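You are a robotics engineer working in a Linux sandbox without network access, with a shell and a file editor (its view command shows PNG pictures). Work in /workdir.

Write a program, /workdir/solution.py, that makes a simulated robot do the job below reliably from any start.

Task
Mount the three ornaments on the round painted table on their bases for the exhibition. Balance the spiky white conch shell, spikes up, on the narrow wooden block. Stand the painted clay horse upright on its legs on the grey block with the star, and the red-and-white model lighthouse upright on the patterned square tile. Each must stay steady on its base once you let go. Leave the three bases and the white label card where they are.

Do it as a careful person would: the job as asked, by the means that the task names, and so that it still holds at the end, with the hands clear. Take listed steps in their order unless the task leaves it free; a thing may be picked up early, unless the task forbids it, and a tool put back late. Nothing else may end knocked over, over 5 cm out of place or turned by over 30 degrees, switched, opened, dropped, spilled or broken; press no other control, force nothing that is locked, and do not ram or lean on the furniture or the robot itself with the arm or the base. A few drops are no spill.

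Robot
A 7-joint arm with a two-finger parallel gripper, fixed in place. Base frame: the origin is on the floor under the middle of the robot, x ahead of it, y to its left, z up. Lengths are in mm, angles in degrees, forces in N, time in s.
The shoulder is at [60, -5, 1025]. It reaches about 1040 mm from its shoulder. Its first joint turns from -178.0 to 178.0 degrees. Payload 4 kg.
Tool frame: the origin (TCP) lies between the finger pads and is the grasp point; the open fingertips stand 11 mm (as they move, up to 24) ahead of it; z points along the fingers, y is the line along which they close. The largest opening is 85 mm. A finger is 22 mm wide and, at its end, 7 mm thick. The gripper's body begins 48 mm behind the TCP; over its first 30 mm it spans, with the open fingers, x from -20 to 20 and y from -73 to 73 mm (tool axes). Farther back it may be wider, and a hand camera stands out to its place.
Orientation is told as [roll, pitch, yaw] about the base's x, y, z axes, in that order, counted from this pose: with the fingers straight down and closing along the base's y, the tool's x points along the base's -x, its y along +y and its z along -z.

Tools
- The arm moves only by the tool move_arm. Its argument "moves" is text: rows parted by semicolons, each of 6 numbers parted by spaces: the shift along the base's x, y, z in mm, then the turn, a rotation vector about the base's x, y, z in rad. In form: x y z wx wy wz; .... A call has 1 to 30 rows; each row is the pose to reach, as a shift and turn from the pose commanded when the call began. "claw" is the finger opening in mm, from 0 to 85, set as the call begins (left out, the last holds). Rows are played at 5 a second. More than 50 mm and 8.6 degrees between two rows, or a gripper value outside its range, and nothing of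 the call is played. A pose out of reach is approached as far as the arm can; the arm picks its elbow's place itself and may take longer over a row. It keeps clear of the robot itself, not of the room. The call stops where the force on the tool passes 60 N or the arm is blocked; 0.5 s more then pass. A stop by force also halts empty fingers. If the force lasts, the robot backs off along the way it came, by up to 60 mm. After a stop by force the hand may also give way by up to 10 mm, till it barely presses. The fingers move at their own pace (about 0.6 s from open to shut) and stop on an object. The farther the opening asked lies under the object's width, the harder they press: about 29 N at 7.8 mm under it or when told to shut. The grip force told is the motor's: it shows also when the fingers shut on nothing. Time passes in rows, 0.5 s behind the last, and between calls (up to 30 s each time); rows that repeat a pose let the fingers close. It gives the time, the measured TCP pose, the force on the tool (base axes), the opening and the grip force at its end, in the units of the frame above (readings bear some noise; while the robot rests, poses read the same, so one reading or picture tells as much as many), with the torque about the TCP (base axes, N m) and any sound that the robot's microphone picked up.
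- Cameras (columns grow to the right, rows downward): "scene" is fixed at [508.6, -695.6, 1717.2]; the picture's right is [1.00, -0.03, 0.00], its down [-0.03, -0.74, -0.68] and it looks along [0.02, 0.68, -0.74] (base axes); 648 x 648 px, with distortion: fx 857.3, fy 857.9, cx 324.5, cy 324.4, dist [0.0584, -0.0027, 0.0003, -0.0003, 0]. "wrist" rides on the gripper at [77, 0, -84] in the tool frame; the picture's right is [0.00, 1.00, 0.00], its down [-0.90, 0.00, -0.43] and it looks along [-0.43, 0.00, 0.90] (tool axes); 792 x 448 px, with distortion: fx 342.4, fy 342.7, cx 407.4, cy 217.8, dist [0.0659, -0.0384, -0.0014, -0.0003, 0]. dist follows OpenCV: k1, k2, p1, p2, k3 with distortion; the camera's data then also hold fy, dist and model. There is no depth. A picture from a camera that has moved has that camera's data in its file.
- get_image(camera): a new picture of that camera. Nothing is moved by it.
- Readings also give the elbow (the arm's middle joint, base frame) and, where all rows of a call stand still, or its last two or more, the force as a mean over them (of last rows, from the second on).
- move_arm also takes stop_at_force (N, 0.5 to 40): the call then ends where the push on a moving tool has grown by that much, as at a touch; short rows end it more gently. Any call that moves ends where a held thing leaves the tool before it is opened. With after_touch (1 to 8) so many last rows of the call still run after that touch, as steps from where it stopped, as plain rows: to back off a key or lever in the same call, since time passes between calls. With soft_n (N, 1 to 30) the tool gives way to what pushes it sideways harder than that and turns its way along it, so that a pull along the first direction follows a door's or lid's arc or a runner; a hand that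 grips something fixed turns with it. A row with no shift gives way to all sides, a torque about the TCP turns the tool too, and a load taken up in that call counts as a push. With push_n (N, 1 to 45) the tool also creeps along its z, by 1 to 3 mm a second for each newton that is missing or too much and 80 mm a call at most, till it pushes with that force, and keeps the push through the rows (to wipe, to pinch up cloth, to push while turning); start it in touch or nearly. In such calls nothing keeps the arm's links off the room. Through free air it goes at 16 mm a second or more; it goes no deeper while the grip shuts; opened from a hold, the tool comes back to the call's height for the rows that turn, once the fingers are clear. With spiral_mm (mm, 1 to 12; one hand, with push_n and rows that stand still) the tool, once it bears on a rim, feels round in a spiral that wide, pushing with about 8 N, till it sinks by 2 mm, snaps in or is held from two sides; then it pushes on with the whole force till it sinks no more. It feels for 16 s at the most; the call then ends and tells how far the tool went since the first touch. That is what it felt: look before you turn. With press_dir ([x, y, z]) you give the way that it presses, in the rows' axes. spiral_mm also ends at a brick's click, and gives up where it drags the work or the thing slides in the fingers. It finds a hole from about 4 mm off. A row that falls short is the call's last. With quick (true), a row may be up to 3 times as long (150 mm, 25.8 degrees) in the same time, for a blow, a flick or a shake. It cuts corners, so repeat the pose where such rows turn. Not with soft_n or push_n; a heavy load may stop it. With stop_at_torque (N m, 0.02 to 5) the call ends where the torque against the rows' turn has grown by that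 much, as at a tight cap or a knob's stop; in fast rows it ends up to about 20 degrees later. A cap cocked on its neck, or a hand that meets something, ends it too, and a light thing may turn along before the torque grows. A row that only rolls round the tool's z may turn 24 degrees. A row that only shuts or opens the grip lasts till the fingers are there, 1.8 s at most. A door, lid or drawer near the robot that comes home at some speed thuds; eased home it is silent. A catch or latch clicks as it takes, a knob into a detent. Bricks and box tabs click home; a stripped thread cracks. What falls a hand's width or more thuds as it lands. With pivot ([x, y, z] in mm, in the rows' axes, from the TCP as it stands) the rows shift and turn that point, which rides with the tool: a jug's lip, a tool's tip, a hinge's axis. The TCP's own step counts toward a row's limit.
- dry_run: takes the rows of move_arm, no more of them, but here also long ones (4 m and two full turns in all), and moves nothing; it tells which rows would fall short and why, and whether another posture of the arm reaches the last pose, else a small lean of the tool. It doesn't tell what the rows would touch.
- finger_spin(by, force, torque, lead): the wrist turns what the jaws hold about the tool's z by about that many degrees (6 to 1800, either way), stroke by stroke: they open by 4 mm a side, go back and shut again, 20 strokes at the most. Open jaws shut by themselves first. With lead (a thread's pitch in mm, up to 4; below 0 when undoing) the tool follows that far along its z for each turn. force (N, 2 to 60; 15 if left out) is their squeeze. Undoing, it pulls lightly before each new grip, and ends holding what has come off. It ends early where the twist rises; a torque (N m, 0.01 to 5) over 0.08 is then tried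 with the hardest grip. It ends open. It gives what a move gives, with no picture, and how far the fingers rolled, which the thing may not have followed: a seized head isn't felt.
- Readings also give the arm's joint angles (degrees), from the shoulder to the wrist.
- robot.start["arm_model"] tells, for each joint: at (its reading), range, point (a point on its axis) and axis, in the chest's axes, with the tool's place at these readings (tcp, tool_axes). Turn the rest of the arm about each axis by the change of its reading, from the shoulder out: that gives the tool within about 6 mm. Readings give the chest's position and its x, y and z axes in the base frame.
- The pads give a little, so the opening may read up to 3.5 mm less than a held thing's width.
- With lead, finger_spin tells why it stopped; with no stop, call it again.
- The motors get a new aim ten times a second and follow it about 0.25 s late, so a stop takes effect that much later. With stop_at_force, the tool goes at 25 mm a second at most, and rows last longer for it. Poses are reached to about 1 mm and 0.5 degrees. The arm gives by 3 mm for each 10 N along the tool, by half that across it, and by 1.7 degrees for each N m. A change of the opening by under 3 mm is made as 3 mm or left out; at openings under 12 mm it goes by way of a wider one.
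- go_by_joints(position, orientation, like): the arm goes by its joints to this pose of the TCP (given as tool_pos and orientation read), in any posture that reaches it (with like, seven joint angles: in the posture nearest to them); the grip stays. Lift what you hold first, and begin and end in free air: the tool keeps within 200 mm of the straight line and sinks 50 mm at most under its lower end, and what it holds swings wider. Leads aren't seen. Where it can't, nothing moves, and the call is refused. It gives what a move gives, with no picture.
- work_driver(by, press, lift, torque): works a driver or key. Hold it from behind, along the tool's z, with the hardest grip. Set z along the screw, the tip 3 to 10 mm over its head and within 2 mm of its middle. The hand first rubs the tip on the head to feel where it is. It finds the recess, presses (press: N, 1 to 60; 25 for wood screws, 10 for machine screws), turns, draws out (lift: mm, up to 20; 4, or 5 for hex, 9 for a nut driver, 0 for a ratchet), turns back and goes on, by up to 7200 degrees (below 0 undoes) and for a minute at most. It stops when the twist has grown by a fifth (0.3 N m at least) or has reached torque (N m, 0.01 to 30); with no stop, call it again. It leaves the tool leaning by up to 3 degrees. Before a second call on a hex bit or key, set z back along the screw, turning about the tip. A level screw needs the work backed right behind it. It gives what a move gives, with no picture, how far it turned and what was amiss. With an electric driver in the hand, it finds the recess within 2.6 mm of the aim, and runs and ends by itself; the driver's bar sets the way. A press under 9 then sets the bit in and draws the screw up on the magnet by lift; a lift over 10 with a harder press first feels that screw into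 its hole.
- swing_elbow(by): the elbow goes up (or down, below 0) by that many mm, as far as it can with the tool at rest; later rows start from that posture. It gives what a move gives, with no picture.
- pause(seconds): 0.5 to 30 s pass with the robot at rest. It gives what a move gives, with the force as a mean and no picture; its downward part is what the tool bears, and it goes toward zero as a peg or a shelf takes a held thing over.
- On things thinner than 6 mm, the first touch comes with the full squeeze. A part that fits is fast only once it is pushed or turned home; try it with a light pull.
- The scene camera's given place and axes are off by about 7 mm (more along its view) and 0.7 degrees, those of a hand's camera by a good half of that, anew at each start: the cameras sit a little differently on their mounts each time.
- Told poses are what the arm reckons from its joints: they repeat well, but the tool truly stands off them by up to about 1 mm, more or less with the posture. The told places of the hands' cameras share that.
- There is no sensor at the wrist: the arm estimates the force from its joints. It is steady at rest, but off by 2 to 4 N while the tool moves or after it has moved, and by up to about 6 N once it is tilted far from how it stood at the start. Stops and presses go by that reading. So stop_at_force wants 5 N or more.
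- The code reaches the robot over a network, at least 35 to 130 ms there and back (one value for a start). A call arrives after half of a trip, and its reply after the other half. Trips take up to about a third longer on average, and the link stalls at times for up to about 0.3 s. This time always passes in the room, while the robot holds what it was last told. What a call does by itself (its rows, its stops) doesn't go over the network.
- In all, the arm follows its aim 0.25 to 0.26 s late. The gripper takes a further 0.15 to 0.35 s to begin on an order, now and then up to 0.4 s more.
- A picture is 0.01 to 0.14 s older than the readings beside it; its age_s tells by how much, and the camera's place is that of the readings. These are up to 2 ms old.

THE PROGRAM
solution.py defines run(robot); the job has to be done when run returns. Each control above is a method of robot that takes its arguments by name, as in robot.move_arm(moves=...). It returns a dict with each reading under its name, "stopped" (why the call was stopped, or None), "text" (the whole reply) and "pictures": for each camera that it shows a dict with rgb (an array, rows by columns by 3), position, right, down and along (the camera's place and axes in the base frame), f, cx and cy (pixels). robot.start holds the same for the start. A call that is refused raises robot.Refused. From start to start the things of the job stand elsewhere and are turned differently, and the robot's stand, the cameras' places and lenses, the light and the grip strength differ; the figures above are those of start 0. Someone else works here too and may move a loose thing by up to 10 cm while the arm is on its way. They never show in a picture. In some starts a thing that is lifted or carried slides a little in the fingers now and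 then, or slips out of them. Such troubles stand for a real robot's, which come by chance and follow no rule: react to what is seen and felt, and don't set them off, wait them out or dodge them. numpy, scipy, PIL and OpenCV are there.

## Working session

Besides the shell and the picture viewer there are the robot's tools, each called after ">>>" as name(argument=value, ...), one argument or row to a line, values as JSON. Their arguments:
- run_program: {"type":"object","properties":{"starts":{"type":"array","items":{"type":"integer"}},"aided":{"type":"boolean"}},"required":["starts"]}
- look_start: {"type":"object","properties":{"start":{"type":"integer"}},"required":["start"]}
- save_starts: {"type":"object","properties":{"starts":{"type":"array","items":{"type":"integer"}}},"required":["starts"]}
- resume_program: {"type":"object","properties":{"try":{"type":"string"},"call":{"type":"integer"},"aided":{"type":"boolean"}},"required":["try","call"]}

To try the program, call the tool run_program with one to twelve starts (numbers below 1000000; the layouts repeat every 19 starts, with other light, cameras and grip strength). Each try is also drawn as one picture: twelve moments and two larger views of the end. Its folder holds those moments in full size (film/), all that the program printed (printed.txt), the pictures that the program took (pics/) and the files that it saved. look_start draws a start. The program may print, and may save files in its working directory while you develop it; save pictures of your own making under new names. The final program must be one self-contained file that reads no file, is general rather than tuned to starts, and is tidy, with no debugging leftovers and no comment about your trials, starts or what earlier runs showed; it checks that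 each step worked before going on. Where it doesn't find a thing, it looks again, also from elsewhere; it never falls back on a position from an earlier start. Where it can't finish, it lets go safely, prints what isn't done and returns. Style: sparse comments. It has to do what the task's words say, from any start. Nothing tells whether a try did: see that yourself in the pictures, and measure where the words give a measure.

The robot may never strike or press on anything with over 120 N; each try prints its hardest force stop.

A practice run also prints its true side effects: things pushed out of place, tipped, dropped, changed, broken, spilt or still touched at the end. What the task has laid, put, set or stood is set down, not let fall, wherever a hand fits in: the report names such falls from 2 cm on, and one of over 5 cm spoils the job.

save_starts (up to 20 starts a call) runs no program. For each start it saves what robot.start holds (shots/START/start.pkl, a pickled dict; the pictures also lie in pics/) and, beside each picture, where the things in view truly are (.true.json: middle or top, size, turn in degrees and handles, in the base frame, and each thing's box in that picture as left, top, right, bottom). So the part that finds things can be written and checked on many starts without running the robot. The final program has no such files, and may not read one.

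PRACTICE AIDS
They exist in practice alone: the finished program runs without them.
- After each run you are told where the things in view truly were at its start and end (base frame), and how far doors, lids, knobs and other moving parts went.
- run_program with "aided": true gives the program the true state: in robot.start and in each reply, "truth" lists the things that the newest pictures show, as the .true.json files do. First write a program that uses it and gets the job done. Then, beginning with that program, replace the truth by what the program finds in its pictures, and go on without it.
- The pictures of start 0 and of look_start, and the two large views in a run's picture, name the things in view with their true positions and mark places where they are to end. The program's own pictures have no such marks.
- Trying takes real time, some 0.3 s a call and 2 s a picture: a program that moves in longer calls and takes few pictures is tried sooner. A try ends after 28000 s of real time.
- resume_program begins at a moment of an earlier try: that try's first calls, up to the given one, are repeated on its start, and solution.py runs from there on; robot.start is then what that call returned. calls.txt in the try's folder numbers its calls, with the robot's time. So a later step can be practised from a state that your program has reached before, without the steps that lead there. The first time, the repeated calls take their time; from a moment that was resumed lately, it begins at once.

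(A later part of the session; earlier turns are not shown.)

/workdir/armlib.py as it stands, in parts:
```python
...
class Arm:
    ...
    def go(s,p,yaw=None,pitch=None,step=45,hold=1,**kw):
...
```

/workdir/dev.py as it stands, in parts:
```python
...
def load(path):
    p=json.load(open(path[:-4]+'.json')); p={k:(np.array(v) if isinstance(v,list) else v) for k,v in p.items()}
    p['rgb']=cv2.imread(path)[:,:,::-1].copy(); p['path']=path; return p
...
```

View /workdir/v/a.png

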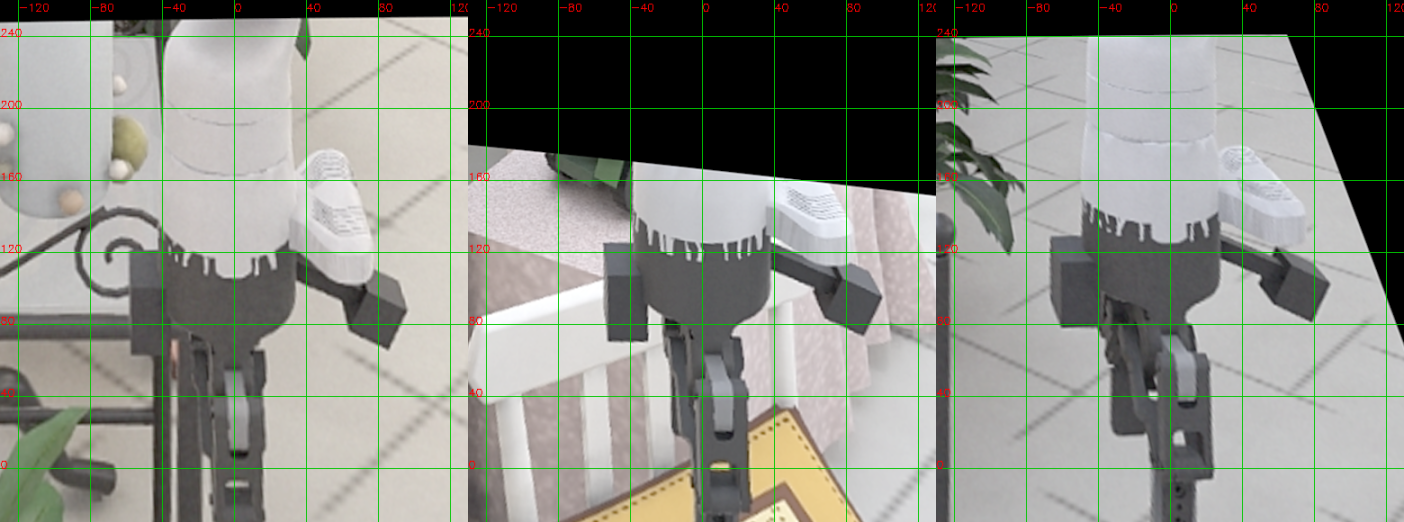

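```bash
cd /workdir
mkdir -p src; cat > src/a_models.py <<'EOF'
"""Mounts the conch, the horse and the lighthouse on their bases.

Things are found by fitting convex-part models to the wrist camera's pictures.
Lengths are in mm and angles in degrees; poses are 4 x 4 matrices in the base frame.
"""
import itertools

import cv2
import numpy as np
from scipy import ndimage
from scipy.spatial import ConvexHull
from scipy.spatial.transform import Rotation

TABLE_Z = 705.0
TABLE_RADIUS = 252.0
SHOULDER = np.array([60.0, -5.0, 1025.0])
UP = np.array([0.0, 0.0, 1.0])


# ---------------------------------------------------------------- geometry

def shift(*offset):
    pose = np.eye(4)
    pose[:3, 3] = np.hstack(offset)
    return pose


def turn(axis, degrees):
    pose = np.eye(4)
    pose[:3, :3] = Rotation.from_euler(axis, degrees, degrees=True).as_matrix()
    return pose


def carry(pose, points):
    return np.asarray(points, float) @ pose[:3, :3].T + pose[:3, 3]


def heading(degrees):
    return np.array([np.cos(np.radians(degrees)), np.sin(np.radians(degrees)), 0.0])


def bearing(vector):
    return np.degrees(np.arctan2(vector[1], vector[0]))


def wrap(degrees, period=360):
    return (degrees + period / 2) % period - period / 2


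def tilt_of(pose):
    return np.degrees(np.arccos(np.clip(pose[2, 2], -1, 1)))


def cone(start, end, start_radius, end_radius, sides=12):
    start, end = np.array(start, float), np.array(end, float)
    along = (end - start) / np.linalg.norm(end - start)
    across = np.cross([0, 1, 0], along)
    across /= np.linalg.norm(across)
    angles = np.arange(sides) * 2 * np.pi / sides
    ring = np.outer(np.cos(angles), across) + np.outer(np.sin(angles), np.cross(along, across))
    return np.vstack([start + start_radius * ring, end + end_radius * ring])


def drum(bottom, top, bottom_radius, top_radius):
    return cone((0, 0, bottom), (0, 0, top), bottom_radius, top_radius)


def egg(middle, radii):
    lon, lat = [a.ravel() for a in np.meshgrid(np.arange(16) * np.pi / 8, np.arange(-3, 4) * np.pi / 8)]
    ball = np.c_[np.cos(lon) * np.cos(lat), np.sin(lon) * np.cos(lat), np.sin(lat)]
    return np.vstack([ball, UP, -UP]) * radii + middle


def box(xs, ys, zs):
    return np.array(list(itertools.product(xs, ys, zs)), float)


def surface_points(corners, spacing):
    """Evenly spread points on the convex hull of the corners, and those corners."""
    points = [corners]
    for a, b, c in corners[ConvexHull(corners).simplices]:
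        n = int(max(np.linalg.norm(e) for e in (b - a, c - a, c - b)) / spacing * 2) + 1
        i, j = np.nonzero(np.add.outer(np.arange(n + 1), np.arange(n + 1)) <= n)
        points.append(a + np.outer(i / n, b - a) + np.outer(j / n, c - a))
    points = np.vstack(points)
    return points[np.unique(np.floor(points / spacing + 0.37), axis=0, return_index=True)[1]]


# ---------------------------------------------------------------- models

class Model:
    """A rigid thing made of painted convex parts, upright, with its foot at z = 0."""

    def __init__(self, name, parts, period=360, falls=()):
        self.name = name
        self.period = period
        self.paints = [paint for paint, _ in parts]
        self.parts = [corners for _, corners in parts]
        self.corners = np.vstack(self.parts)
        self.height = self.corners[:, 2].max()
        self.middle = UP * self.height / 2
        planes = [np.unique(ConvexHull(p).equations.round(4), axis=0) for p in self.parts]
        self.planes = np.vstack(planes).astype(np.float32)
        self.first_plane = np.cumsum([0] + [len(p) for p in planes[:-1]])
        skins = [surface_points(p, 6.0) for p in self.parts]
        skin, owner = np.vstack(skins), np.repeat(np.arange(len(skins)), [len(s) for s in skins])
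        depth = np.maximum.reduceat(skin @ self.planes[:, :3].T + self.planes[:, 3], self.first_plane, axis=1)
        outer = depth.min(axis=1) > -0.3
        self.skin, self.skin_part = skin[outer], owner[outer]
        self.falls = [self.resting(fall @ shift(-self.middle)) for fall in falls]

    def resting(self, pose, level=0.0):
        return shift(0, 0, level - carry(pose, self.corners)[:, 2].min()) @ pose

    def entries(self, eye, points):
        """Where each ray from the eye enters each part, in mm behind its point (inf: it misses)."""
        rays = (points - eye).astype(np.float32)
        slope = rays @ self.planes[:, :3].T
        room = -(self.planes[:, :3] @ eye.astype(np.float32) + self.planes[:, 3] + 0.3)
        cut = room / np.where(np.abs(slope) < 1e-6, 1e-6, slope)
        enter = np.maximum.reduceat(np.where(slope <= -1e-6, cut, -9), self.first_plane, axis=1)
        leave = np.minimum.reduceat(np.where(slope > -1e-6, cut, 9), self.first_plane, axis=1)
        return np.where(enter < leave, (enter - 1) * np.linalg.norm(rays, axis=1)[:, None], np.inf)


def conch_parts():
    parts = [("shell", egg((0, 0, 42), (46, 37, 34))), ("shell", egg((0, 0, 23), (55, 38, 23))),
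             ("shell", cone((-36, -1, 41), (-76, -4, 36), 22, 3))]
    roots = (41, 45), (38, 59), (27, 69), (12, 75), (-5, 76), (-22, 72), (-34, 61)
    tips = (73, 48), (65, 72), (46, 92), (19, 103), (-10, 105), (-37, 97), (-59, 80)
    return parts + [("shell", cone((x0, 2, z0), (x1, 7, z1), 8.6, 1.9, 6)) for (x0, z0), (x1, z1) in zip(roots, tips)]


def horse_parts():
    parts = [("dappled", egg((-4.5, 0, 55), (38.5, 17, 19.5))),
             ("orange", cone((24, 0, 56), (30, 0, 80), 13.2, 11.2)),
             ("white", cone((30, 0, 80), (34, 0, 98), 11.2, 9.6)),
             ("white", cone((33, 0, 99), (58, 0, 88), 9.8, 7.3)),
             ("dark", cone((12.3, 0, 70), (24.4, 0, 107.7), 5.3, 5.8)),
             ("dark", cone((-39.6, 0, 60), (-53.5, 0, 30), 5.4, 2.5))]
    for (hoof, hip), side in itertools.product([(-30.4, -26), (27, 22.5)], (1, -1)):
        knee = (hoof + 0.41 * (hip - hoof), 11.4 * side, 21)
        parts += [("orange", cone((hoof, 13.1 * side, 0.5), knee, 5, 7.6, 8)),
                  ("white", cone(knee, (hip, 8.9 * side, 51.5), 7.6, 11.3, 8))]
    return parts


def lighthouse_parts():
    levels = 9.5, 20.5, 40.5, 61, 81, 101.5
    radii = np.interp(levels, (9.5, 101.5), (21.2, 15.3))
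    tower = [("red" if k % 2 else "white", drum(*levels[k:k + 2], *radii[k:k + 2])) for k in range(5)]
    return tower + [("white", drum(0, 9.5, 30, 30)), ("white", drum(101.5, 106, 21, 21)),
                    ("yellow", drum(106, 121.5, 10.8, 10.8)), ("red", drum(121.5, 139.5, 16.8, 1))]


def lino_parts():
    ray = np.array([(x, y, z) for x, y in ((-6.5, 0), (6.5, 0), (0, 28), (0, -28)) for z in (15.5, 16.5)])
    star = [("dark", carry(turn("z", angle), ray)) for angle in (0, 60, 120)]
    return star + [("wood", box((-45, 45), (-35, 35), (0, 13))), ("grey", box((-45, 45), (-35, 35), (13, 16)))]


def hand_parts(opening):
    """The gripper, its camera and the wrist as convex parts in the tool frame."""
    pad = opening / 2
    ahead = np.sqrt(57.2 ** 2 - (pad - 5.1) ** 2) - 43.3
    parts = []
    for side in (1, -1):
        outline = [(pad + 7, ahead - 10), (pad + 17, ahead - 13), (pad + 32, ahead - 38), (70, -92), (25, -92)]
        link = [(pad + 14, ahead - 32), (pad + 1, ahead - 27), (6, -80), (20, -80)]
        parts += [box((-11, 11), (side * pad, side * (pad + 8)), (ahead - 27, ahead + 11)),
                  np.array([(x, side * y, z) for y, z in outline for x in (-15, 15)]),
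                  np.array([(x, side * y, z) for y, z in link for x in (-20, 20)])]
    return parts + [box((-20, 20), (-38, 38), (-48, -80)), drum(-76, -230, 39, 42),
                    box((-56, -30), (-22, 22), (-76, -122)), box((60, 100), (-17, 17), (-75, -112)),
                    box((30, 70), (-10, 10), (-93, -122)), box((30, 82), (-47, 47), (-125, -175))]


CONCH = Model("conch shell", conch_parts(), falls=[turn("x", 115), turn("x", -115)])
HORSE = Model("clay horse", horse_parts(), falls=[turn("x", 92), turn("x", -92)])
LIGHTHOUSE = Model("lighthouse", lighthouse_parts(), period=0, falls=[turn("y", 95)])
BLOCK = Model("wooden block", [("wood", box((-70, 70), (-30, 30), (0, 24)))], period=180)
LINO = Model("grey block", lino_parts(), period=180)
TILE = Model("tile", [("brown", box((-40, 40), (-40, 40), (0, 7.5))),
                      ("pattern", box((-38, 38), (-38, 38), (7, 8)))], period=90)
LABEL = Model("label card", [("card", np.vstack([box((-38, 38), (-16, 16), (0,)), box((-38, 38), (0,), (38,))]))],
              period=180)
BASE_OF = {CONCH: BLOCK, HORSE: LINO, LIGHTHOUSE: TILE}
THINGS = [LIGHTHOUSE, HORSE, CONCH, LINO, BLOCK, TILE, LABEL]
EOF
cat > src/b0_view.py <<'EOF'


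# ---------------------------------------------------------------- pictures

def sample(image, pixels):
    pixels = np.asarray(pixels, np.float32)
    return cv2.remap(image, pixels[..., 0], pixels[..., 1], cv2.INTER_LINEAR)


class View:
    """A picture with its camera; the mount is the camera's shift and turn off its told place."""

    def __init__(self, picture, mount=np.zeros(6)):
        self.rgb = np.ascontiguousarray(picture["rgb"])
        self.size = np.array(self.rgb.shape[1::-1])
        self.told_eye = np.array(picture["position"], float)
        u, _, vt = np.linalg.svd(np.array([picture[k] for k in ("right", "down", "along")], float).T)
        self.told_axes = u @ vt
        self.focal = np.array([picture["f"], picture.get("fy", picture["f"])])
        self.principal = np.array([picture["cx"], picture["cy"]])
        self.distortion = np.array(picture.get("dist", np.zeros(5)), float)
        self.free = np.zeros(self.rgb.shape[:2], np.uint8)
        self.free[4:-4, 4:-4] = 1
        self.remount(mount)

    def remount(self, mount):
        self.eye = self.told_eye + self.told_axes @ mount[:3]
        self.axes = self.told_axes @ Rotation.from_rotvec(mount[3:]).as_matrix()

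    def project(self, points):
        local = (points - self.eye) @ self.axes
        depth = np.maximum(local[..., 2], 5.0)
        x, y = local[..., 0] / depth, local[..., 1] / depth
        k1, k2, p1, p2 = self.distortion[:4]
        r2 = np.minimum(x * x + y * y, 2.2)
        gain = 1 + k1 * r2 + k2 * r2 * r2
        bent = x * gain + 2 * p1 * x * y + p2 * (r2 + 2 * x * x), y * gain + p1 * (r2 + 2 * y * y) + 2 * p2 * x * y
        return np.stack(bent, axis=-1) * self.focal + self.principal

    def plan_pixels(self, middle, half, cell, z):
        """Pixels of a level square grid: rows run along y, columns along x."""
        steps = np.arange(-half, half + cell / 2, cell)
        return self.project(np.stack(np.broadcast_arrays(middle[0] + steps, middle[1] + steps[:, None], z), axis=-1))

    def look_up(self, image, pixels):
        cells = np.clip(np.rint(pixels), 0, self.size - 1).astype(int)
        return image[cells[..., 1], cells[..., 0]]

    def blank_out(self, mask, parts, margin):
        for corners in parts:
            outline = cv2.convexHull(np.clip(self.project(corners), -4000, 4000).astype(np.int32))
            cv2.fillConvexPoly(mask, outline, 0)
            cv2.polylines(mask, [outline], True, 0, 2 * margin)


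def find_table(views):
    """The middle of the round table, by the step from its pale top to its rim, or None."""
    middle, half, cell = np.array([620.0, 40.0]), 600, 3.0
    angles = np.radians(np.arange(0, 360, 4))
    steps = np.arange(-half, half + cell / 2, cell)
    reach = int((TABLE_RADIUS + 20) / cell) + 1
    size = len(steps) - 2 * reach
    votes, counts = np.zeros((size, size)), np.zeros((size, size))
    for view in views:
        pixels = view.plan_pixels(middle, half, cell, TABLE_Z)
        paleness = cv2.GaussianBlur(np.log(sample(view.rgb[..., 2], pixels) + np.float32(20)), (0, 0), 1.2)
        seen = view.look_up(view.free, pixels)
        for angle in angles:
            cuts = []
            for radius in (TABLE_RADIUS - 40, TABLE_RADIUS - 14, TABLE_RADIUS + 18):
                x, y = reach + np.rint(radius / cell * np.array([np.cos(angle), np.sin(angle)])).astype(int)
                cuts.append(np.s_[y:y + size, x:x + size])
            inner, edge, outer = [paleness[cut] for cut in cuts]
            valid = seen[cuts[0]] & seen[cuts[2]]
            votes += valid * np.clip((edge - outer - np.abs(inner - edge)) / 0.25, -0.3, 1)
            counts += valid
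    votes = cv2.GaussianBlur(votes / (counts + 30), (0, 0), 3)
    y, x = np.unravel_index(votes.argmax(), votes.shape)
    if votes[y, x] < 0.3:
        return None
    return np.r_[middle + steps[[x + reach, y + reach]], TABLE_Z]
EOF
cat src/a_models.py src/b0_view.py > core.py; cat > t_table.py <<'EOF'
from core import *
import pickle,json,time
BOT={0:(685,60),1:(585,160),2:(685,60),3:(585,110),4:(635,110),5:(635,60),6:(535,110),7:(685,160),8:(585,10),9:(685,110),10:(585,160),11:(635,160),12:(535,10),13:(635,-40),14:(585,60),15:(535,110),16:(735,110),17:(635,10),18:(685,110)}
if __name__=='__main__':
  for i in range(19):
    s=pickle.load(open(f'shots/{i}/start.pkl','rb')); V=[View(p) for p in s['pictures'].values()]
    t=time.time(); print(i,*[(lambda c:None if c is None else c[:2]-BOT[i])(find_table(v)) for v in (V,V[:1],V[1:])],round(time.time()-t,2))
  for m in THINGS: print(m.name,len(m.skin),len(m.planes))
EOF
python3 t_table.py
```

```text
0 [ 4. -8.] [  4. -17.] [4. 1.] 0.12
1 [ 14. -18.] [ 20. -21.] [-10.  -6.] 0.11
2 [-2.  4.] [-5.  7.] [4. 1.] 0.12
3 [2. 2.] [2. 5.] [ 2. -1.] 0.12
4 [-18.   8.] [-21.  17.] [-3. -4.] 0.11
5 [-6.  1.] [-6.  4.] [-3. -5.] 0.13
6 [1. 2.] [7. 8.] [-8. -4.] 0.14
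7 [-11.  -6.] [-14.  -9.] [-5. -6.] 0.12
8 [ -4. -12.] [-10. -21.] [5. 0.] 0.15
9 [16. -4.] [19. -7.] [1. 2.] 0.11
10 [-1.  6.] [-7.  9.] [5. 3.] 0.12
11 [-6. -6.] [-9. -9.] [ 3. -3.] 0.12
12 [-5.  3.] [-2.  3.] [-5.  3.] 0.12
13 [0. 8.] [ 6. 11.] [-9.  5.] 0.11
14 [-4. -2.] [-1. -2.] [-10.  -2.] 0.12
15 [-8. -4.] [-11.  -1.] [-2. -4.] 0.12
16 [ 8. -1.] [ 8. -1.] [-1. -1.] 0.12
17 [-3. -6.] [-6. -3.] [ 0. -3.] 0.12
18 [-2. -1.] [-8. -1.] [ 7. -7.] 0.12
lighthouse 1091 126
clay horse 841 278
conch shell 1134 326
grey block 928 30
wooden block 754 6
tile 306 12
label card 300 5
```

```bash
cd /workdir; cat core.py armlib.py > solution.py; sed -i 's/^        print(L\[.t.\].*/        if L["stopped"] or "reach" in L["text"]: print(L["text"])/' solution.py; cat >> solution.py <<'EOF'
def run(robot):
    a=Arm(robot); shots=[]
    C=find_table([View(p) for p in robot.start['pictures'].values()]); az=bearing(C-SHOULDER)
    def shot(tag):
        r=robot.get_image(camera='wrist'); shots.append(dict(tag=tag,pic=r['pictures']['wrist'],truth=r['truth'],pos=a.last['tool_pos'],ori=a.last['orientation'],width=a.last['width'],C=C))
        return r['truth']
    T={}
    for yaw,back in ((-30,130),(-110,100),(-190,50),(-280,100)):
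        p=C-heading(az+yaw)*back+UP*275
        r=np.linalg.norm((p-SHOULDER)[:2])
        if r>660: p[:2]=SHOULDER[:2]+(p-SHOULDER)[:2]*660/r
        a.go(p,az+yaw,0,hold=2); T.update({t['name']:t for t in shot('survey')})
    for n in ('conch shell','clay horse','small model lighthouse'):
        t=T[n]; y=t['yaw'] if n[0]=='c' else az-180
        y=az-180+wrap(y-az+180,180)
        a.go(np.r_[t['centre'][:2],875],y,0,hold=2); shot(n)
    pickle.dump(shots,open('shots.pkl','wb'))
EOF
```

```text
(no output)
```

>>> run_program(
  starts=[1,2,4,5,7,8,10,11,13,15,16,18],
  aided=true,
)

```text
start 1: the program crashed; ended at 763 s after 996 calls; force stops 0; side effects: none; picture: runs/008_start1/film.png
truly, at the start (base frame, mm): clay horse middle [422.0, 239.0, 760.0], turned 119.0 degrees; lino block middle [577.0, 156.0, 713.0], turned -153.0 degrees; small model lighthouse middle [454.0, 131.0, 772.0], turned -150.0 degrees; painted tile middle [606.0, 316.0, 709.0], turned -110.0 degrees; conch shell middle [485.0, 40.0, 757.0], turned 180.0 degrees; wooden plaque middle [670.0, 40.0, 717.0], turned -90.0 degrees
truly, at the end (base frame, mm): clay horse middle [422.0, 239.0, 760.0], turned 119.0 degrees; lino block middle [577.0, 156.0, 713.0], turned -153.0 degrees; small model lighthouse middle [454.0, 131.0, 772.0], turned -150.0 degrees; painted tile middle [606.0, 316.0, 709.0], turned -110.0 degrees; conch shell middle [485.0, 40.0, 757.0], turned 180.0 degrees; wooden plaque middle [670.0, 40.0, 717.0], turned -90.0 degrees
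e "solution.py", line 286, in go
    s.go(s.p+d/2,(yaw+s.yaw)/2,(pitch+s.pitch)/2,step,0,**kw); return s.go(p,yaw,pitch,step,hold,**kw)
                                                                      ~~~~^^^^^^^^^^^^^^^^^^^^^^^^^^^^
  File "solution.py", line 286, in go
    s.go(s.p+d/2,(yaw+s.yaw)/2,(pitch+s.pitch)/2,step,0,**kw); return s.go(p,yaw,pitch,step,hold,**kw)
                                                                      ~~~~^^^^^^^^^^^^^^^^^^^^^^^^^^^^
  [Previous line repeated 100 more times]
  File "solution.py", line 289, in go
    s.go(s.p+d/2,(yaw+s.yaw)/2,(pitch+s.pitch)/2,step,0,**kw); return s.go(p,yaw,pitch,step,hold,**kw)
                                                                      ~~~~^^^^^^^^^^^^^^^^^^^^^^^^^^^^
  File "solution.py", line 289, in go
    s.go(s.p+d/2,(yaw+s.yaw)/2,(pitch+s.pitch)/2,step,0,**kw); return s.go(p,yaw,pitch,step,hold,**kw)
                                                                      ~~~~^^^^^^^^^^^^^^^^^^^^^^^^^^^^
  File "solution.py", line 289, in go
    s.go(s.p+d/2,(yaw+s.yaw)/2,(pitch+s.pitch)/2,step,0,**kw); return s.go(p,yaw,pitch,step,hold,**kw)
                                                                      ~~~~^^^^^^^^^^^^^^^^^^^^^^^^^^^^
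  [Previous line repeated 884 more times]
  File "solution.py", line 291, in go
    s.last=s.r.move_arm(moves=';'.join(' '.join('%.4f'%v for v in r) for r in rows),**kw)
           ~~~~~~~~~~~~^^^^^^^^^^^^^^^^^^^^^^^^^^^^^^^^^^^^^^^^^^^^^^^^^^^^^^^^^^^^^^^^^^
           ~~~~~~~~~~~~^^
    got = json.load(f)
    return loads(fp.read(),
        cls=cls, object_hook=object_hook,
        parse_float=parse_float, parse_int=parse_int,
        parse_constant=parse_constant, object_pairs_hook=object_pairs_hook, **kw)
    return _default_decoder.decode(s)
           ~~~~~~~~~~~~~~~~~~~~~~~^^^
    obj, end = self.raw_decode(s, idx=_w(s, 0).end())
               ~~~~~~~~~~~~~~~^^^^^^^^^^^^^^^^^^^^^^^
RecursionError: maximum recursion depth exceeded

start 2: the program ran to its end; ended at 22 s after 14 calls; force stops 0; side effects: none; picture: runs/008_start2/film.png
truly, at the start (base frame, mm): clay horse middle [529.0, 183.0, 760.0], turned 74.0 degrees; lino block middle [754.0, 60.0, 713.0], turned -173.0 degrees; small model lighthouse middle [547.0, 64.0, 772.0], turned -24.0 degrees; painted tile middle [725.0, 197.0, 709.0], turned -77.0 degrees; conch shell middle [585.0, -60.0, 757.0], turned 180.0 degrees; wooden plaque middle [770.0, -60.0, 717.0], turned -90.0 degrees; exhibit label middle [840.0, 120.0, 724.0], turned -110.0 degrees
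truly, at the end (base frame, mm): clay horse middle [529.0, 183.0, 760.0], turned 74.0 degrees; lino block middle [754.0, 60.0, 713.0], turned -173.0 degrees; small model lighthouse middle [547.0, 64.0, 772.0], turned -24.0 degrees; painted tile middle [725.0, 197.0, 709.0], turned -77.0 degrees; conch shell middle [585.0, -60.0, 757.0], turned 180.0 degrees; wooden plaque middle [770.0, -60.0, 717.0], turned -90.0 degrees; exhibit label middle [840.0, 120.0, 724.0], turned -110.0 degrees; painted round table middle [685.0, 60.0, 352.0], turned 180.0 degrees

start 4: the program crashed; ended at 750 s after 996 calls; force stops 0; side effects: none; picture: runs/008_start4/film.png
truly, at the start (base frame, mm): clay horse middle [544.0, 231.0, 760.0], turned 10.0 degrees; lino block middle [629.0, 93.0, 713.0], turned -62.0 degrees; small model lighthouse middle [484.0, 137.0, 772.0], turned -162.0 degrees; painted tile middle [665.0, 246.0, 709.0], turned 81.0 degrees; conch shell middle [535.0, -10.0, 757.0], turned -180.0 degrees; wooden plaque middle [720.0, -10.0, 717.0], turned -90.0 degrees
truly, at the end (base frame, mm): clay horse middle [544.0, 231.0, 760.0], turned 10.0 degrees; lino block middle [629.0, 93.0, 713.0], turned -62.0 degrees; small model lighthouse middle [484.0, 137.0, 772.0], turned -162.0 degrees; painted tile middle [665.0, 246.0, 709.0], turned 81.0 degrees; conch shell middle [535.0, -10.0, 757.0], turned -180.0 degrees; wooden plaque middle [720.0, -10.0, 717.0], turned -90.0 degrees
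e "solution.py", line 286, in go
    s.go(s.p+d/2,(yaw+s.yaw)/2,(pitch+s.pitch)/2,step,0,**kw); return s.go(p,yaw,pitch,step,hold,**kw)
                                                                      ~~~~^^^^^^^^^^^^^^^^^^^^^^^^^^^^
  File "solution.py", line 286, in go
    s.go(s.p+d/2,(yaw+s.yaw)/2,(pitch+s.pitch)/2,step,0,**kw); return s.go(p,yaw,pitch,step,hold,**kw)
                                                                      ~~~~^^^^^^^^^^^^^^^^^^^^^^^^^^^^
  [Previous line repeated 110 more times]
  File "solution.py", line 289, in go
    s.go(s.p+d/2,(yaw+s.yaw)/2,(pitch+s.pitch)/2,step,0,**kw); return s.go(p,yaw,pitch,step,hold,**kw)
                                                                      ~~~~^^^^^^^^^^^^^^^^^^^^^^^^^^^^
  File "solution.py", line 289, in go
    s.go(s.p+d/2,(yaw+s.yaw)/2,(pitch+s.pitch)/2,step,0,**kw); return s.go(p,yaw,pitch,step,hold,**kw)
                                                                      ~~~~^^^^^^^^^^^^^^^^^^^^^^^^^^^^
  File "solution.py", line 289, in go
    s.go(s.p+d/2,(yaw+s.yaw)/2,(pitch+s.pitch)/2,step,0,**kw); return s.go(p,yaw,pitch,step,hold,**kw)
                                                                      ~~~~^^^^^^^^^^^^^^^^^^^^^^^^^^^^
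  [Previous line repeated 874 more times]
  File "solution.py", line 291, in go
    s.last=s.r.move_arm(moves=';'.join(' '.join('%.4f'%v for v in r) for r in rows),**kw)
           ~~~~~~~~~~~~^^^^^^^^^^^^^^^^^^^^^^^^^^^^^^^^^^^^^^^^^^^^^^^^^^^^^^^^^^^^^^^^^^
           ~~~~~~~~~~~~^^
    got = json.load(f)
    return loads(fp.read(),
        cls=cls, object_hook=object_hook,
        parse_float=parse_float, parse_int=parse_int,
        parse_constant=parse_constant, object_pairs_hook=object_pairs_hook, **kw)
    return _default_decoder.decode(s)
           ~~~~~~~~~~~~~~~~~~~~~~~^^^
    obj, end = self.raw_decode(s, idx=_w(s, 0).end())
               ~~~~~~~~~~~~~~~^^^^^^^^^^^^^^^^^^^^^^^
RecursionError: maximum recursion depth exceeded

start 5: the program ran to its end; ended at 22 s after 14 calls; force stops 0; side effects: none; picture: runs/008_start5/film.png
truly, at the start (base frame, mm): clay horse middle [532.0, 177.0, 760.0], turned 58.0 degrees; lino block middle [626.0, 46.0, 713.0], turned 60.0 degrees; small model lighthouse middle [500.0, 55.0, 772.0], turned -112.0 degrees; painted tile middle [672.0, 232.0, 709.0], turned 7.0 degrees; conch shell middle [535.0, -60.0, 757.0], turned 180.0 degrees; wooden plaque middle [771.0, -4.0, 717.0], turned -126.0 degrees; decorated bottle middle [480.0, 570.0, 1087.0], turned -140.0 degrees
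truly, at the end (base frame, mm): clay horse middle [532.0, 177.0, 760.0], turned 58.0 degrees; lino block middle [626.0, 46.0, 713.0], turned 60.0 degrees; small model lighthouse middle [500.0, 55.0, 772.0], turned -112.0 degrees; painted tile middle [672.0, 232.0, 709.0], turned 7.0 degrees; conch shell middle [535.0, -60.0, 757.0], turned 180.0 degrees; wooden plaque middle [771.0, -4.0, 717.0], turned -126.0 degrees; exhibit label middle [790.0, 120.0, 724.0], turned -110.0 degrees; painted round table middle [635.0, 60.0, 352.0], turned 180.0 degrees
truly, parts that move: near radiator valve turns from 0 (shut) to 180 (open) degrees: 0 at the start, 0 to 0 on the way, 0 at the end

start 7: the program ran to its end; ended at 20 s after 14 calls; force stops 0; side effects: none; picture: runs/008_start7/film.png
truly, at the start (base frame, mm): clay horse middle [605.0, 278.0, 760.0], turned 174.0 degrees; lino block middle [754.0, 150.0, 713.0], turned -167.0 degrees; small model lighthouse middle [559.0, 187.0, 772.0], turned 178.0 degrees; painted tile middle [726.0, 319.0, 709.0], turned 120.0 degrees; conch shell middle [527.0, 88.0, 757.0], turned 174.0 degrees; wooden plaque middle [770.0, 40.0, 717.0], turned -90.0 degrees; decorated bottle middle [530.0, 670.0, 1087.0], turned -140.0 degrees
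truly, at the end (base frame, mm): clay horse middle [605.0, 278.0, 760.0], turned 174.0 degrees; lino block middle [754.0, 150.0, 713.0], turned -167.0 degrees; small model lighthouse middle [559.0, 187.0, 772.0], turned 178.0 degrees; painted tile middle [726.0, 319.0, 709.0], turned 120.0 degrees; conch shell middle [527.0, 88.0, 757.0], turned 174.0 degrees; wooden plaque middle [770.0, 40.0, 717.0], turned -90.0 degrees; exhibit label middle [840.0, 220.0, 724.0], turned -110.0 degrees; painted round table middle [685.0, 160.0, 352.0], turned 180.0 degrees
truly, parts that move: near radiator valve turns from 0 (shut) to 180 (open) degrees: 0 at the start, 0 to 0 on the way, 0 at the end

start 8: the program ran to its end; ended at 265 s after 320 calls; force stops 0; side effects: none; picture: runs/008_start8/film.png
truly, at the start (base frame, mm): clay horse middle [504.0, 156.0, 760.0], turned 150.0 degrees; lino block middle [509.0, 7.0, 713.0], turned 165.0 degrees; small model lighthouse middle [410.0, -13.0, 772.0], turned -92.0 degrees; painted tile middle [632.0, 182.0, 709.0], turned -156.0 degrees; conch shell middle [485.0, -110.0, 757.0], turned 180.0 degrees; wooden plaque middle [725.0, -75.0, 717.0], turned 106.0 degrees; patchwork cushion middle [428.0, -437.0, 541.0]
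truly, at the end (base frame, mm): clay horse middle [504.0, 156.0, 760.0], turned 150.0 degrees; lino block middle [509.0, 7.0, 713.0], turned 165.0 degrees; small model lighthouse middle [410.0, -13.0, 772.0], turned -92.0 degrees; painted tile middle [632.0, 182.0, 709.0], turned -156.0 degrees; conch shell middle [485.0, -110.0, 757.0], turned 180.0 degrees; wooden plaque middle [725.0, -75.0, 717.0], turned 106.0 degrees
ar as the arm can: row 1 (row 1: joint 6, 7 at its end (1 is at the shoulder); short by 13.0 mm and 7.0 degrees)
joints allow a turn about the tool's z of: [0.0, -360.0]
chest position: [-0.1, 0.2, 1024.7]
chest axes: [[1.0, 0.0, 0.0], [0.0, 1.0, 0.0], [0.0, 0.0, 1.0]]
t: 261.7
tool_pos: [291.1, -134.2, 920.0]
orientation: [1.8, 7.1, -129.9]
contact_force: [-0.3, -1.1, -0.1]
ft_torque: [0.32, 0.01, 0.0]
width: 85.1
grasp_force: 0.0
joint angles: [10.2, 75.8, 134.1, 131.5, -49.1, 117.3, -175.6]
elbow: [465.0, 56.1, 1123.0]
out of reach, approached as far as the arm can: row 1 (row 1: joint 6, 7 at its end (1 is at the shoulder); short by 14.0 mm and 7.0 degrees)
joints allow a turn about the tool's z of: [0.0, -360.0]
chest position: [-0.1, 0.2, 1024.7]
chest axes: [[1.0, 0.0, 0.0], [0.0, 1.0, 0.0], [0.0, 0.0, 1.0]]
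t: 262.6
tool_pos: [291.1, -134.2, 919.9]
orientation: [1.8, 7.1, -129.8]
contact_force: [-0.3, -1.1, -0.1]
ft_torque: [0.33, 0.01, 0.0]
width: 85.1
grasp_force: 0.0
joint angles: [10.2, 75.8, 134.1, 131.5, -49.1, 117.3, -175.6]
elbow: [465.9, 56.4, 1123.0]
out of reach, approached as far as the arm can: row 1 (row 1: joint 6, 7 at its end (1 is at the shoulder); short by 25.0 mm and 6.0 degrees)
joints allow a turn about the tool's z of: [0.0, -360.0]
chest position: [-0.1, 0.2, 1024.7]
chest axes: [[1.0, 0.0, 0.0], [0.0, 1.0, 0.0], [0.0, 0.0, 1.0]]
t: 263.6
tool_pos: [290.4, -133.3, 918.7]
orientation: [1.8, 7.1, -130.3]
contact_force: [-2.9, -1.0, 0.1]
ft_torque: [0.31, -0.45, 0.07]
width: 85.1
grasp_force: 0.0
joint angles: [10.2, 76.0, 134.2, 131.8, -49.1, 117.3, -175.8]
elbow: [466.0, 55.8, 1121.8]
out of reach, approached as far as the arm can: row 1 (row 1: joint 6, 7 at its end (1 is at the shoulder); short by 30.0 mm and 7.0 degrees)
joints allow a turn about the tool's z of: [0.0, -360.0]
chest position: [-0.1, 0.2, 1024.7]
chest axes: [[1.0, 0.0, 0.0], [0.0, 1.0, 0.0], [0.0, 0.0, 1.0]]
t: 264.5
tool_pos: [289.8, -132.6, 917.6]
orientation: [1.8, 7.1, -130.3]
contact_force: [-1.5, -1.6, -1.4]
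ft_torque: [0.35, -0.3, 0.04]
width: 85.1
grasp_force: 0.0
joint angles: [10.2, 76.0, 134.2, 132.1, -49.0, 117.1, -175.7]
elbow: [466.1, 56.9, 1121.9]
out of reach, approached as far as the arm can: row 1 (row 1: joint 6, 7 at its end (1 is at the shoulder); short by 22.0 mm and 6.0 degrees)
joints allow a turn about the tool's z of: [0.0, -360.0]
chest position: [-0.1, 0.2, 1024.7]
chest axes: [[1.0, 0.0, 0.0], [0.0, 1.0, 0.0], [0.0, 0.0, 1.0]]

start 10: the program ran to its end; ended at 22 s after 14 calls; force stops 0; side effects: none; picture: runs/008_start10/film.png
truly, at the start (base frame, mm): clay horse middle [513.0, 290.0, 760.0], turned -48.0 degrees; lino block middle [640.0, 205.0, 713.0], turned 127.0 degrees; small model lighthouse middle [514.0, 194.0, 772.0], turned 7.0 degrees; painted tile middle [640.0, 320.0, 709.0], turned 180.0 degrees; conch shell middle [484.0, 71.0, 757.0], turned 175.0 degrees; wooden plaque middle [651.0, 86.0, 717.0], turned -95.0 degrees; decorated bottle middle [430.0, 670.0, 1087.0], turned -140.0 degrees
truly, at the end (base frame, mm): clay horse middle [513.0, 290.0, 760.0], turned -48.0 degrees; lino block middle [640.0, 205.0, 713.0], turned 127.0 degrees; small model lighthouse middle [514.0, 194.0, 772.0], turned 7.0 degrees; painted tile middle [640.0, 320.0, 709.0], turned 180.0 degrees; conch shell middle [484.0, 71.0, 757.0], turned 175.0 degrees; wooden plaque middle [651.0, 86.0, 717.0], turned -95.0 degrees; exhibit label middle [740.0, 220.0, 724.0], turned -110.0 degrees; painted round table middle [585.0, 160.0, 352.0], turned 180.0 degrees; near radiator valve middle [875.0, 364.0, 1036.0], turned to 0.0 degrees (shut 0.0, open 180.0)
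truly, parts that move: near radiator valve turns from 0 (shut) to 180 (open) degrees: 0 at the start, 0 to 0 on the way, 0 at the end

start 11: the program crashed; ended at 829 s after 996 calls; force stops 0; side effects: none; picture: runs/008_start11/film.png
truly, at the start (base frame, mm): clay horse middle [733.0, 339.0, 760.0], turned 98.0 degrees; lino block middle [582.0, 210.0, 713.0], turned 113.0 degrees; small model lighthouse middle [524.0, 312.0, 772.0], turned 12.0 degrees; painted tile middle [650.0, 337.0, 709.0], turned -179.0 degrees; conch shell middle [595.0, 61.0, 757.0], turned -2.0 degrees; wooden plaque middle [786.0, 96.0, 717.0], turned -83.0 degrees; patchwork cushion middle [478.0, -287.0, 541.0]
truly, at the end (base frame, mm): clay horse middle [733.0, 339.0, 760.0], turned 98.0 degrees; lino block middle [582.0, 210.0, 713.0], turned 113.0 degrees; small model lighthouse middle [524.0, 312.0, 772.0], turned 12.0 degrees; painted tile middle [650.0, 337.0, 709.0], turned -179.0 degrees; conch shell middle [595.0, 61.0, 757.0], turned -2.0 degrees; wooden plaque middle [786.0, 96.0, 717.0], turned -83.0 degrees
e "solution.py", line 286, in go
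    s.go(s.p+d/2,(yaw+s.yaw)/2,(pitch+s.pitch)/2,step,0,**kw); return s.go(p,yaw,pitch,step,hold,**kw)
                                                                      ~~~~^^^^^^^^^^^^^^^^^^^^^^^^^^^^
  File "solution.py", line 286, in go
    s.go(s.p+d/2,(yaw+s.yaw)/2,(pitch+s.pitch)/2,step,0,**kw); return s.go(p,yaw,pitch,step,hold,**kw)
                                                                      ~~~~^^^^^^^^^^^^^^^^^^^^^^^^^^^^
  [Previous line repeated 121 more times]
  File "solution.py", line 289, in go
    s.go(s.p+d/2,(yaw+s.yaw)/2,(pitch+s.pitch)/2,step,0,**kw); return s.go(p,yaw,pitch,step,hold,**kw)
                                                                      ~~~~^^^^^^^^^^^^^^^^^^^^^^^^^^^^
  File "solution.py", line 289, in go
    s.go(s.p+d/2,(yaw+s.yaw)/2,(pitch+s.pitch)/2,step,0,**kw); return s.go(p,yaw,pitch,step,hold,**kw)
                                                                      ~~~~^^^^^^^^^^^^^^^^^^^^^^^^^^^^
  File "solution.py", line 289, in go
    s.go(s.p+d/2,(yaw+s.yaw)/2,(pitch+s.pitch)/2,step,0,**kw); return s.go(p,yaw,pitch,step,hold,**kw)
                                                                      ~~~~^^^^^^^^^^^^^^^^^^^^^^^^^^^^
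  [Previous line repeated 863 more times]
  File "solution.py", line 291, in go
    s.last=s.r.move_arm(moves=';'.join(' '.join('%.4f'%v for v in r) for r in rows),**kw)
           ~~~~~~~~~~~~^^^^^^^^^^^^^^^^^^^^^^^^^^^^^^^^^^^^^^^^^^^^^^^^^^^^^^^^^^^^^^^^^^
           ~~~~~~~~~~~~^^
    got = json.load(f)
    return loads(fp.read(),
        cls=cls, object_hook=object_hook,
        parse_float=parse_float, parse_int=parse_int,
        parse_constant=parse_constant, object_pairs_hook=object_pairs_hook, **kw)
    return _default_decoder.decode(s)
           ~~~~~~~~~~~~~~~~~~~~~~~^^^
    obj, end = self.raw_decode(s, idx=_w(s, 0).end())
               ~~~~~~~~~~~~~~~^^^^^^^^^^^^^^^^^^^^^^^
RecursionError: maximum recursion depth exceeded

start 13: the program ran to its end; ended at 22 s after 14 calls; force stops 0; side effects: none; picture: runs/008_start13/film.png
truly, at the start (base frame, mm): clay horse middle [483.0, 101.0, 760.0], turned 19.0 degrees; lino block middle [696.0, -19.0, 713.0], turned -73.0 degrees; small model lighthouse middle [524.0, -77.0, 772.0], turned -5.0 degrees; painted tile middle [712.0, 134.0, 709.0], turned -108.0 degrees; conch shell middle [535.0, -160.0, 757.0], turned 180.0 degrees; wooden plaque middle [720.0, -160.0, 717.0], turned -90.0 degrees; decorated bottle middle [480.0, 470.0, 1087.0], turned -140.0 degrees
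truly, at the end (base frame, mm): clay horse middle [483.0, 101.0, 760.0], turned 19.0 degrees; lino block middle [696.0, -19.0, 713.0], turned -73.0 degrees; small model lighthouse middle [524.0, -77.0, 772.0], turned -5.0 degrees; painted tile middle [712.0, 134.0, 709.0], turned -108.0 degrees; conch shell middle [608.0, -226.0, 757.0], turned 180.0 degrees; wooden plaque middle [720.0, -160.0, 717.0], turned -90.0 degrees; exhibit label middle [790.0, 20.0, 724.0], turned -110.0 degrees; painted round table middle [635.0, -40.0, 352.0], turned 180.0 degrees

start 15: the program ran to its end; ended at 21 s after 14 calls; force stops 0; side effects: none; picture: runs/008_start15/film.png
truly, at the start (base frame, mm): clay horse middle [364.0, 96.0, 760.0], turned 115.0 degrees; lino block middle [461.0, 231.0, 713.0], turned -100.0 degrees; small model lighthouse middle [454.0, 111.0, 772.0], turned -70.0 degrees; painted tile middle [631.0, 284.0, 709.0], turned 155.0 degrees; conch shell middle [435.0, -10.0, 757.0], turned 180.0 degrees; wooden plaque middle [671.0, 31.0, 717.0], turned -126.0 degrees; exhibit label middle [690.0, 170.0, 724.0], turned -110.0 degrees
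truly, at the end (base frame, mm): clay horse middle [364.0, 96.0, 760.0], turned 115.0 degrees; lino block middle [461.0, 231.0, 713.0], turned -100.0 degrees; small model lighthouse middle [454.0, 111.0, 772.0], turned -70.0 degrees; painted tile middle [631.0, 284.0, 709.0], turned 155.0 degrees; conch shell middle [435.0, -10.0, 757.0], turned 180.0 degrees; wooden plaque middle [671.0, 31.0, 717.0], turned -126.0 degrees; exhibit label middle [690.0, 170.0, 724.0], turned -110.0 degrees; painted round table middle [535.0, 110.0, 352.0], turned 180.0 degrees

start 16: the program ran to its end; ended at 23 s after 14 calls; force stops 0; side effects: none; picture: runs/008_start16/film.png
truly, at the start (base frame, mm): clay horse middle [580.0, 172.0, 760.0], turned -98.0 degrees; lino block middle [772.0, 71.0, 713.0], turned 10.0 degrees; small model lighthouse middle [664.0, 79.0, 772.0], turned 10.0 degrees; painted tile middle [764.0, 212.0, 709.0], turned 97.0 degrees; conch shell middle [635.0, -10.0, 757.0], turned 180.0 degrees; wooden plaque middle [897.0, 43.0, 717.0], turned -42.0 degrees; decorated bottle middle [580.0, 620.0, 1087.0], turned -140.0 degrees
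truly, at the end (base frame, mm): clay horse middle [580.0, 172.0, 760.0], turned -98.0 degrees; lino block middle [772.0, 71.0, 713.0], turned 10.0 degrees; small model lighthouse middle [664.0, 79.0, 772.0], turned 10.0 degrees; painted tile middle [764.0, 212.0, 709.0], turned 97.0 degrees; conch shell middle [635.0, -10.0, 757.0], turned 180.0 degrees; wooden plaque middle [897.0, 43.0, 717.0], turned -42.0 degrees; exhibit label middle [890.0, 170.0, 724.0], turned -110.0 degrees; painted round table middle [735.0, 110.0, 352.0], turned -180.0 degrees
truly, parts that move: near radiator valve turns from 0 (shut) to 180 (open) degrees: 0 at the start, 0 to 0 on the way, 0 at the end

start 18: the program ran to its end; ended at 19 s after 14 calls; force stops 0; side effects: none; picture: runs/008_start18/film.png
truly, at the start (base frame, mm): clay horse middle [565.0, 240.0, 760.0], turned 45.0 degrees; lino block middle [696.0, 103.0, 713.0], turned -71.0 degrees; small model lighthouse middle [554.0, 139.0, 772.0], turned -25.0 degrees; painted tile middle [695.0, 268.0, 709.0], turned 6.0 degrees; conch shell middle [585.0, -10.0, 757.0], turned 180.0 degrees; wooden plaque middle [831.0, 40.0, 717.0], turned -32.0 degrees
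truly, at the end (base frame, mm): clay horse middle [565.0, 240.0, 760.0], turned 45.0 degrees; lino block middle [696.0, 103.0, 713.0], turned -71.0 degrees; small model lighthouse middle [554.0, 139.0, 772.0], turned -25.0 degrees; painted tile middle [695.0, 268.0, 709.0], turned 6.0 degrees; conch shell middle [585.0, -10.0, 757.0], turned 180.0 degrees; wooden plaque middle [831.0, 40.0, 717.0], turned -32.0 degrees; exhibit label middle [840.0, 170.0, 724.0], turned -110.0 degrees; painted round table middle [685.0, 110.0, 352.0], turned -180.0 degrees
```

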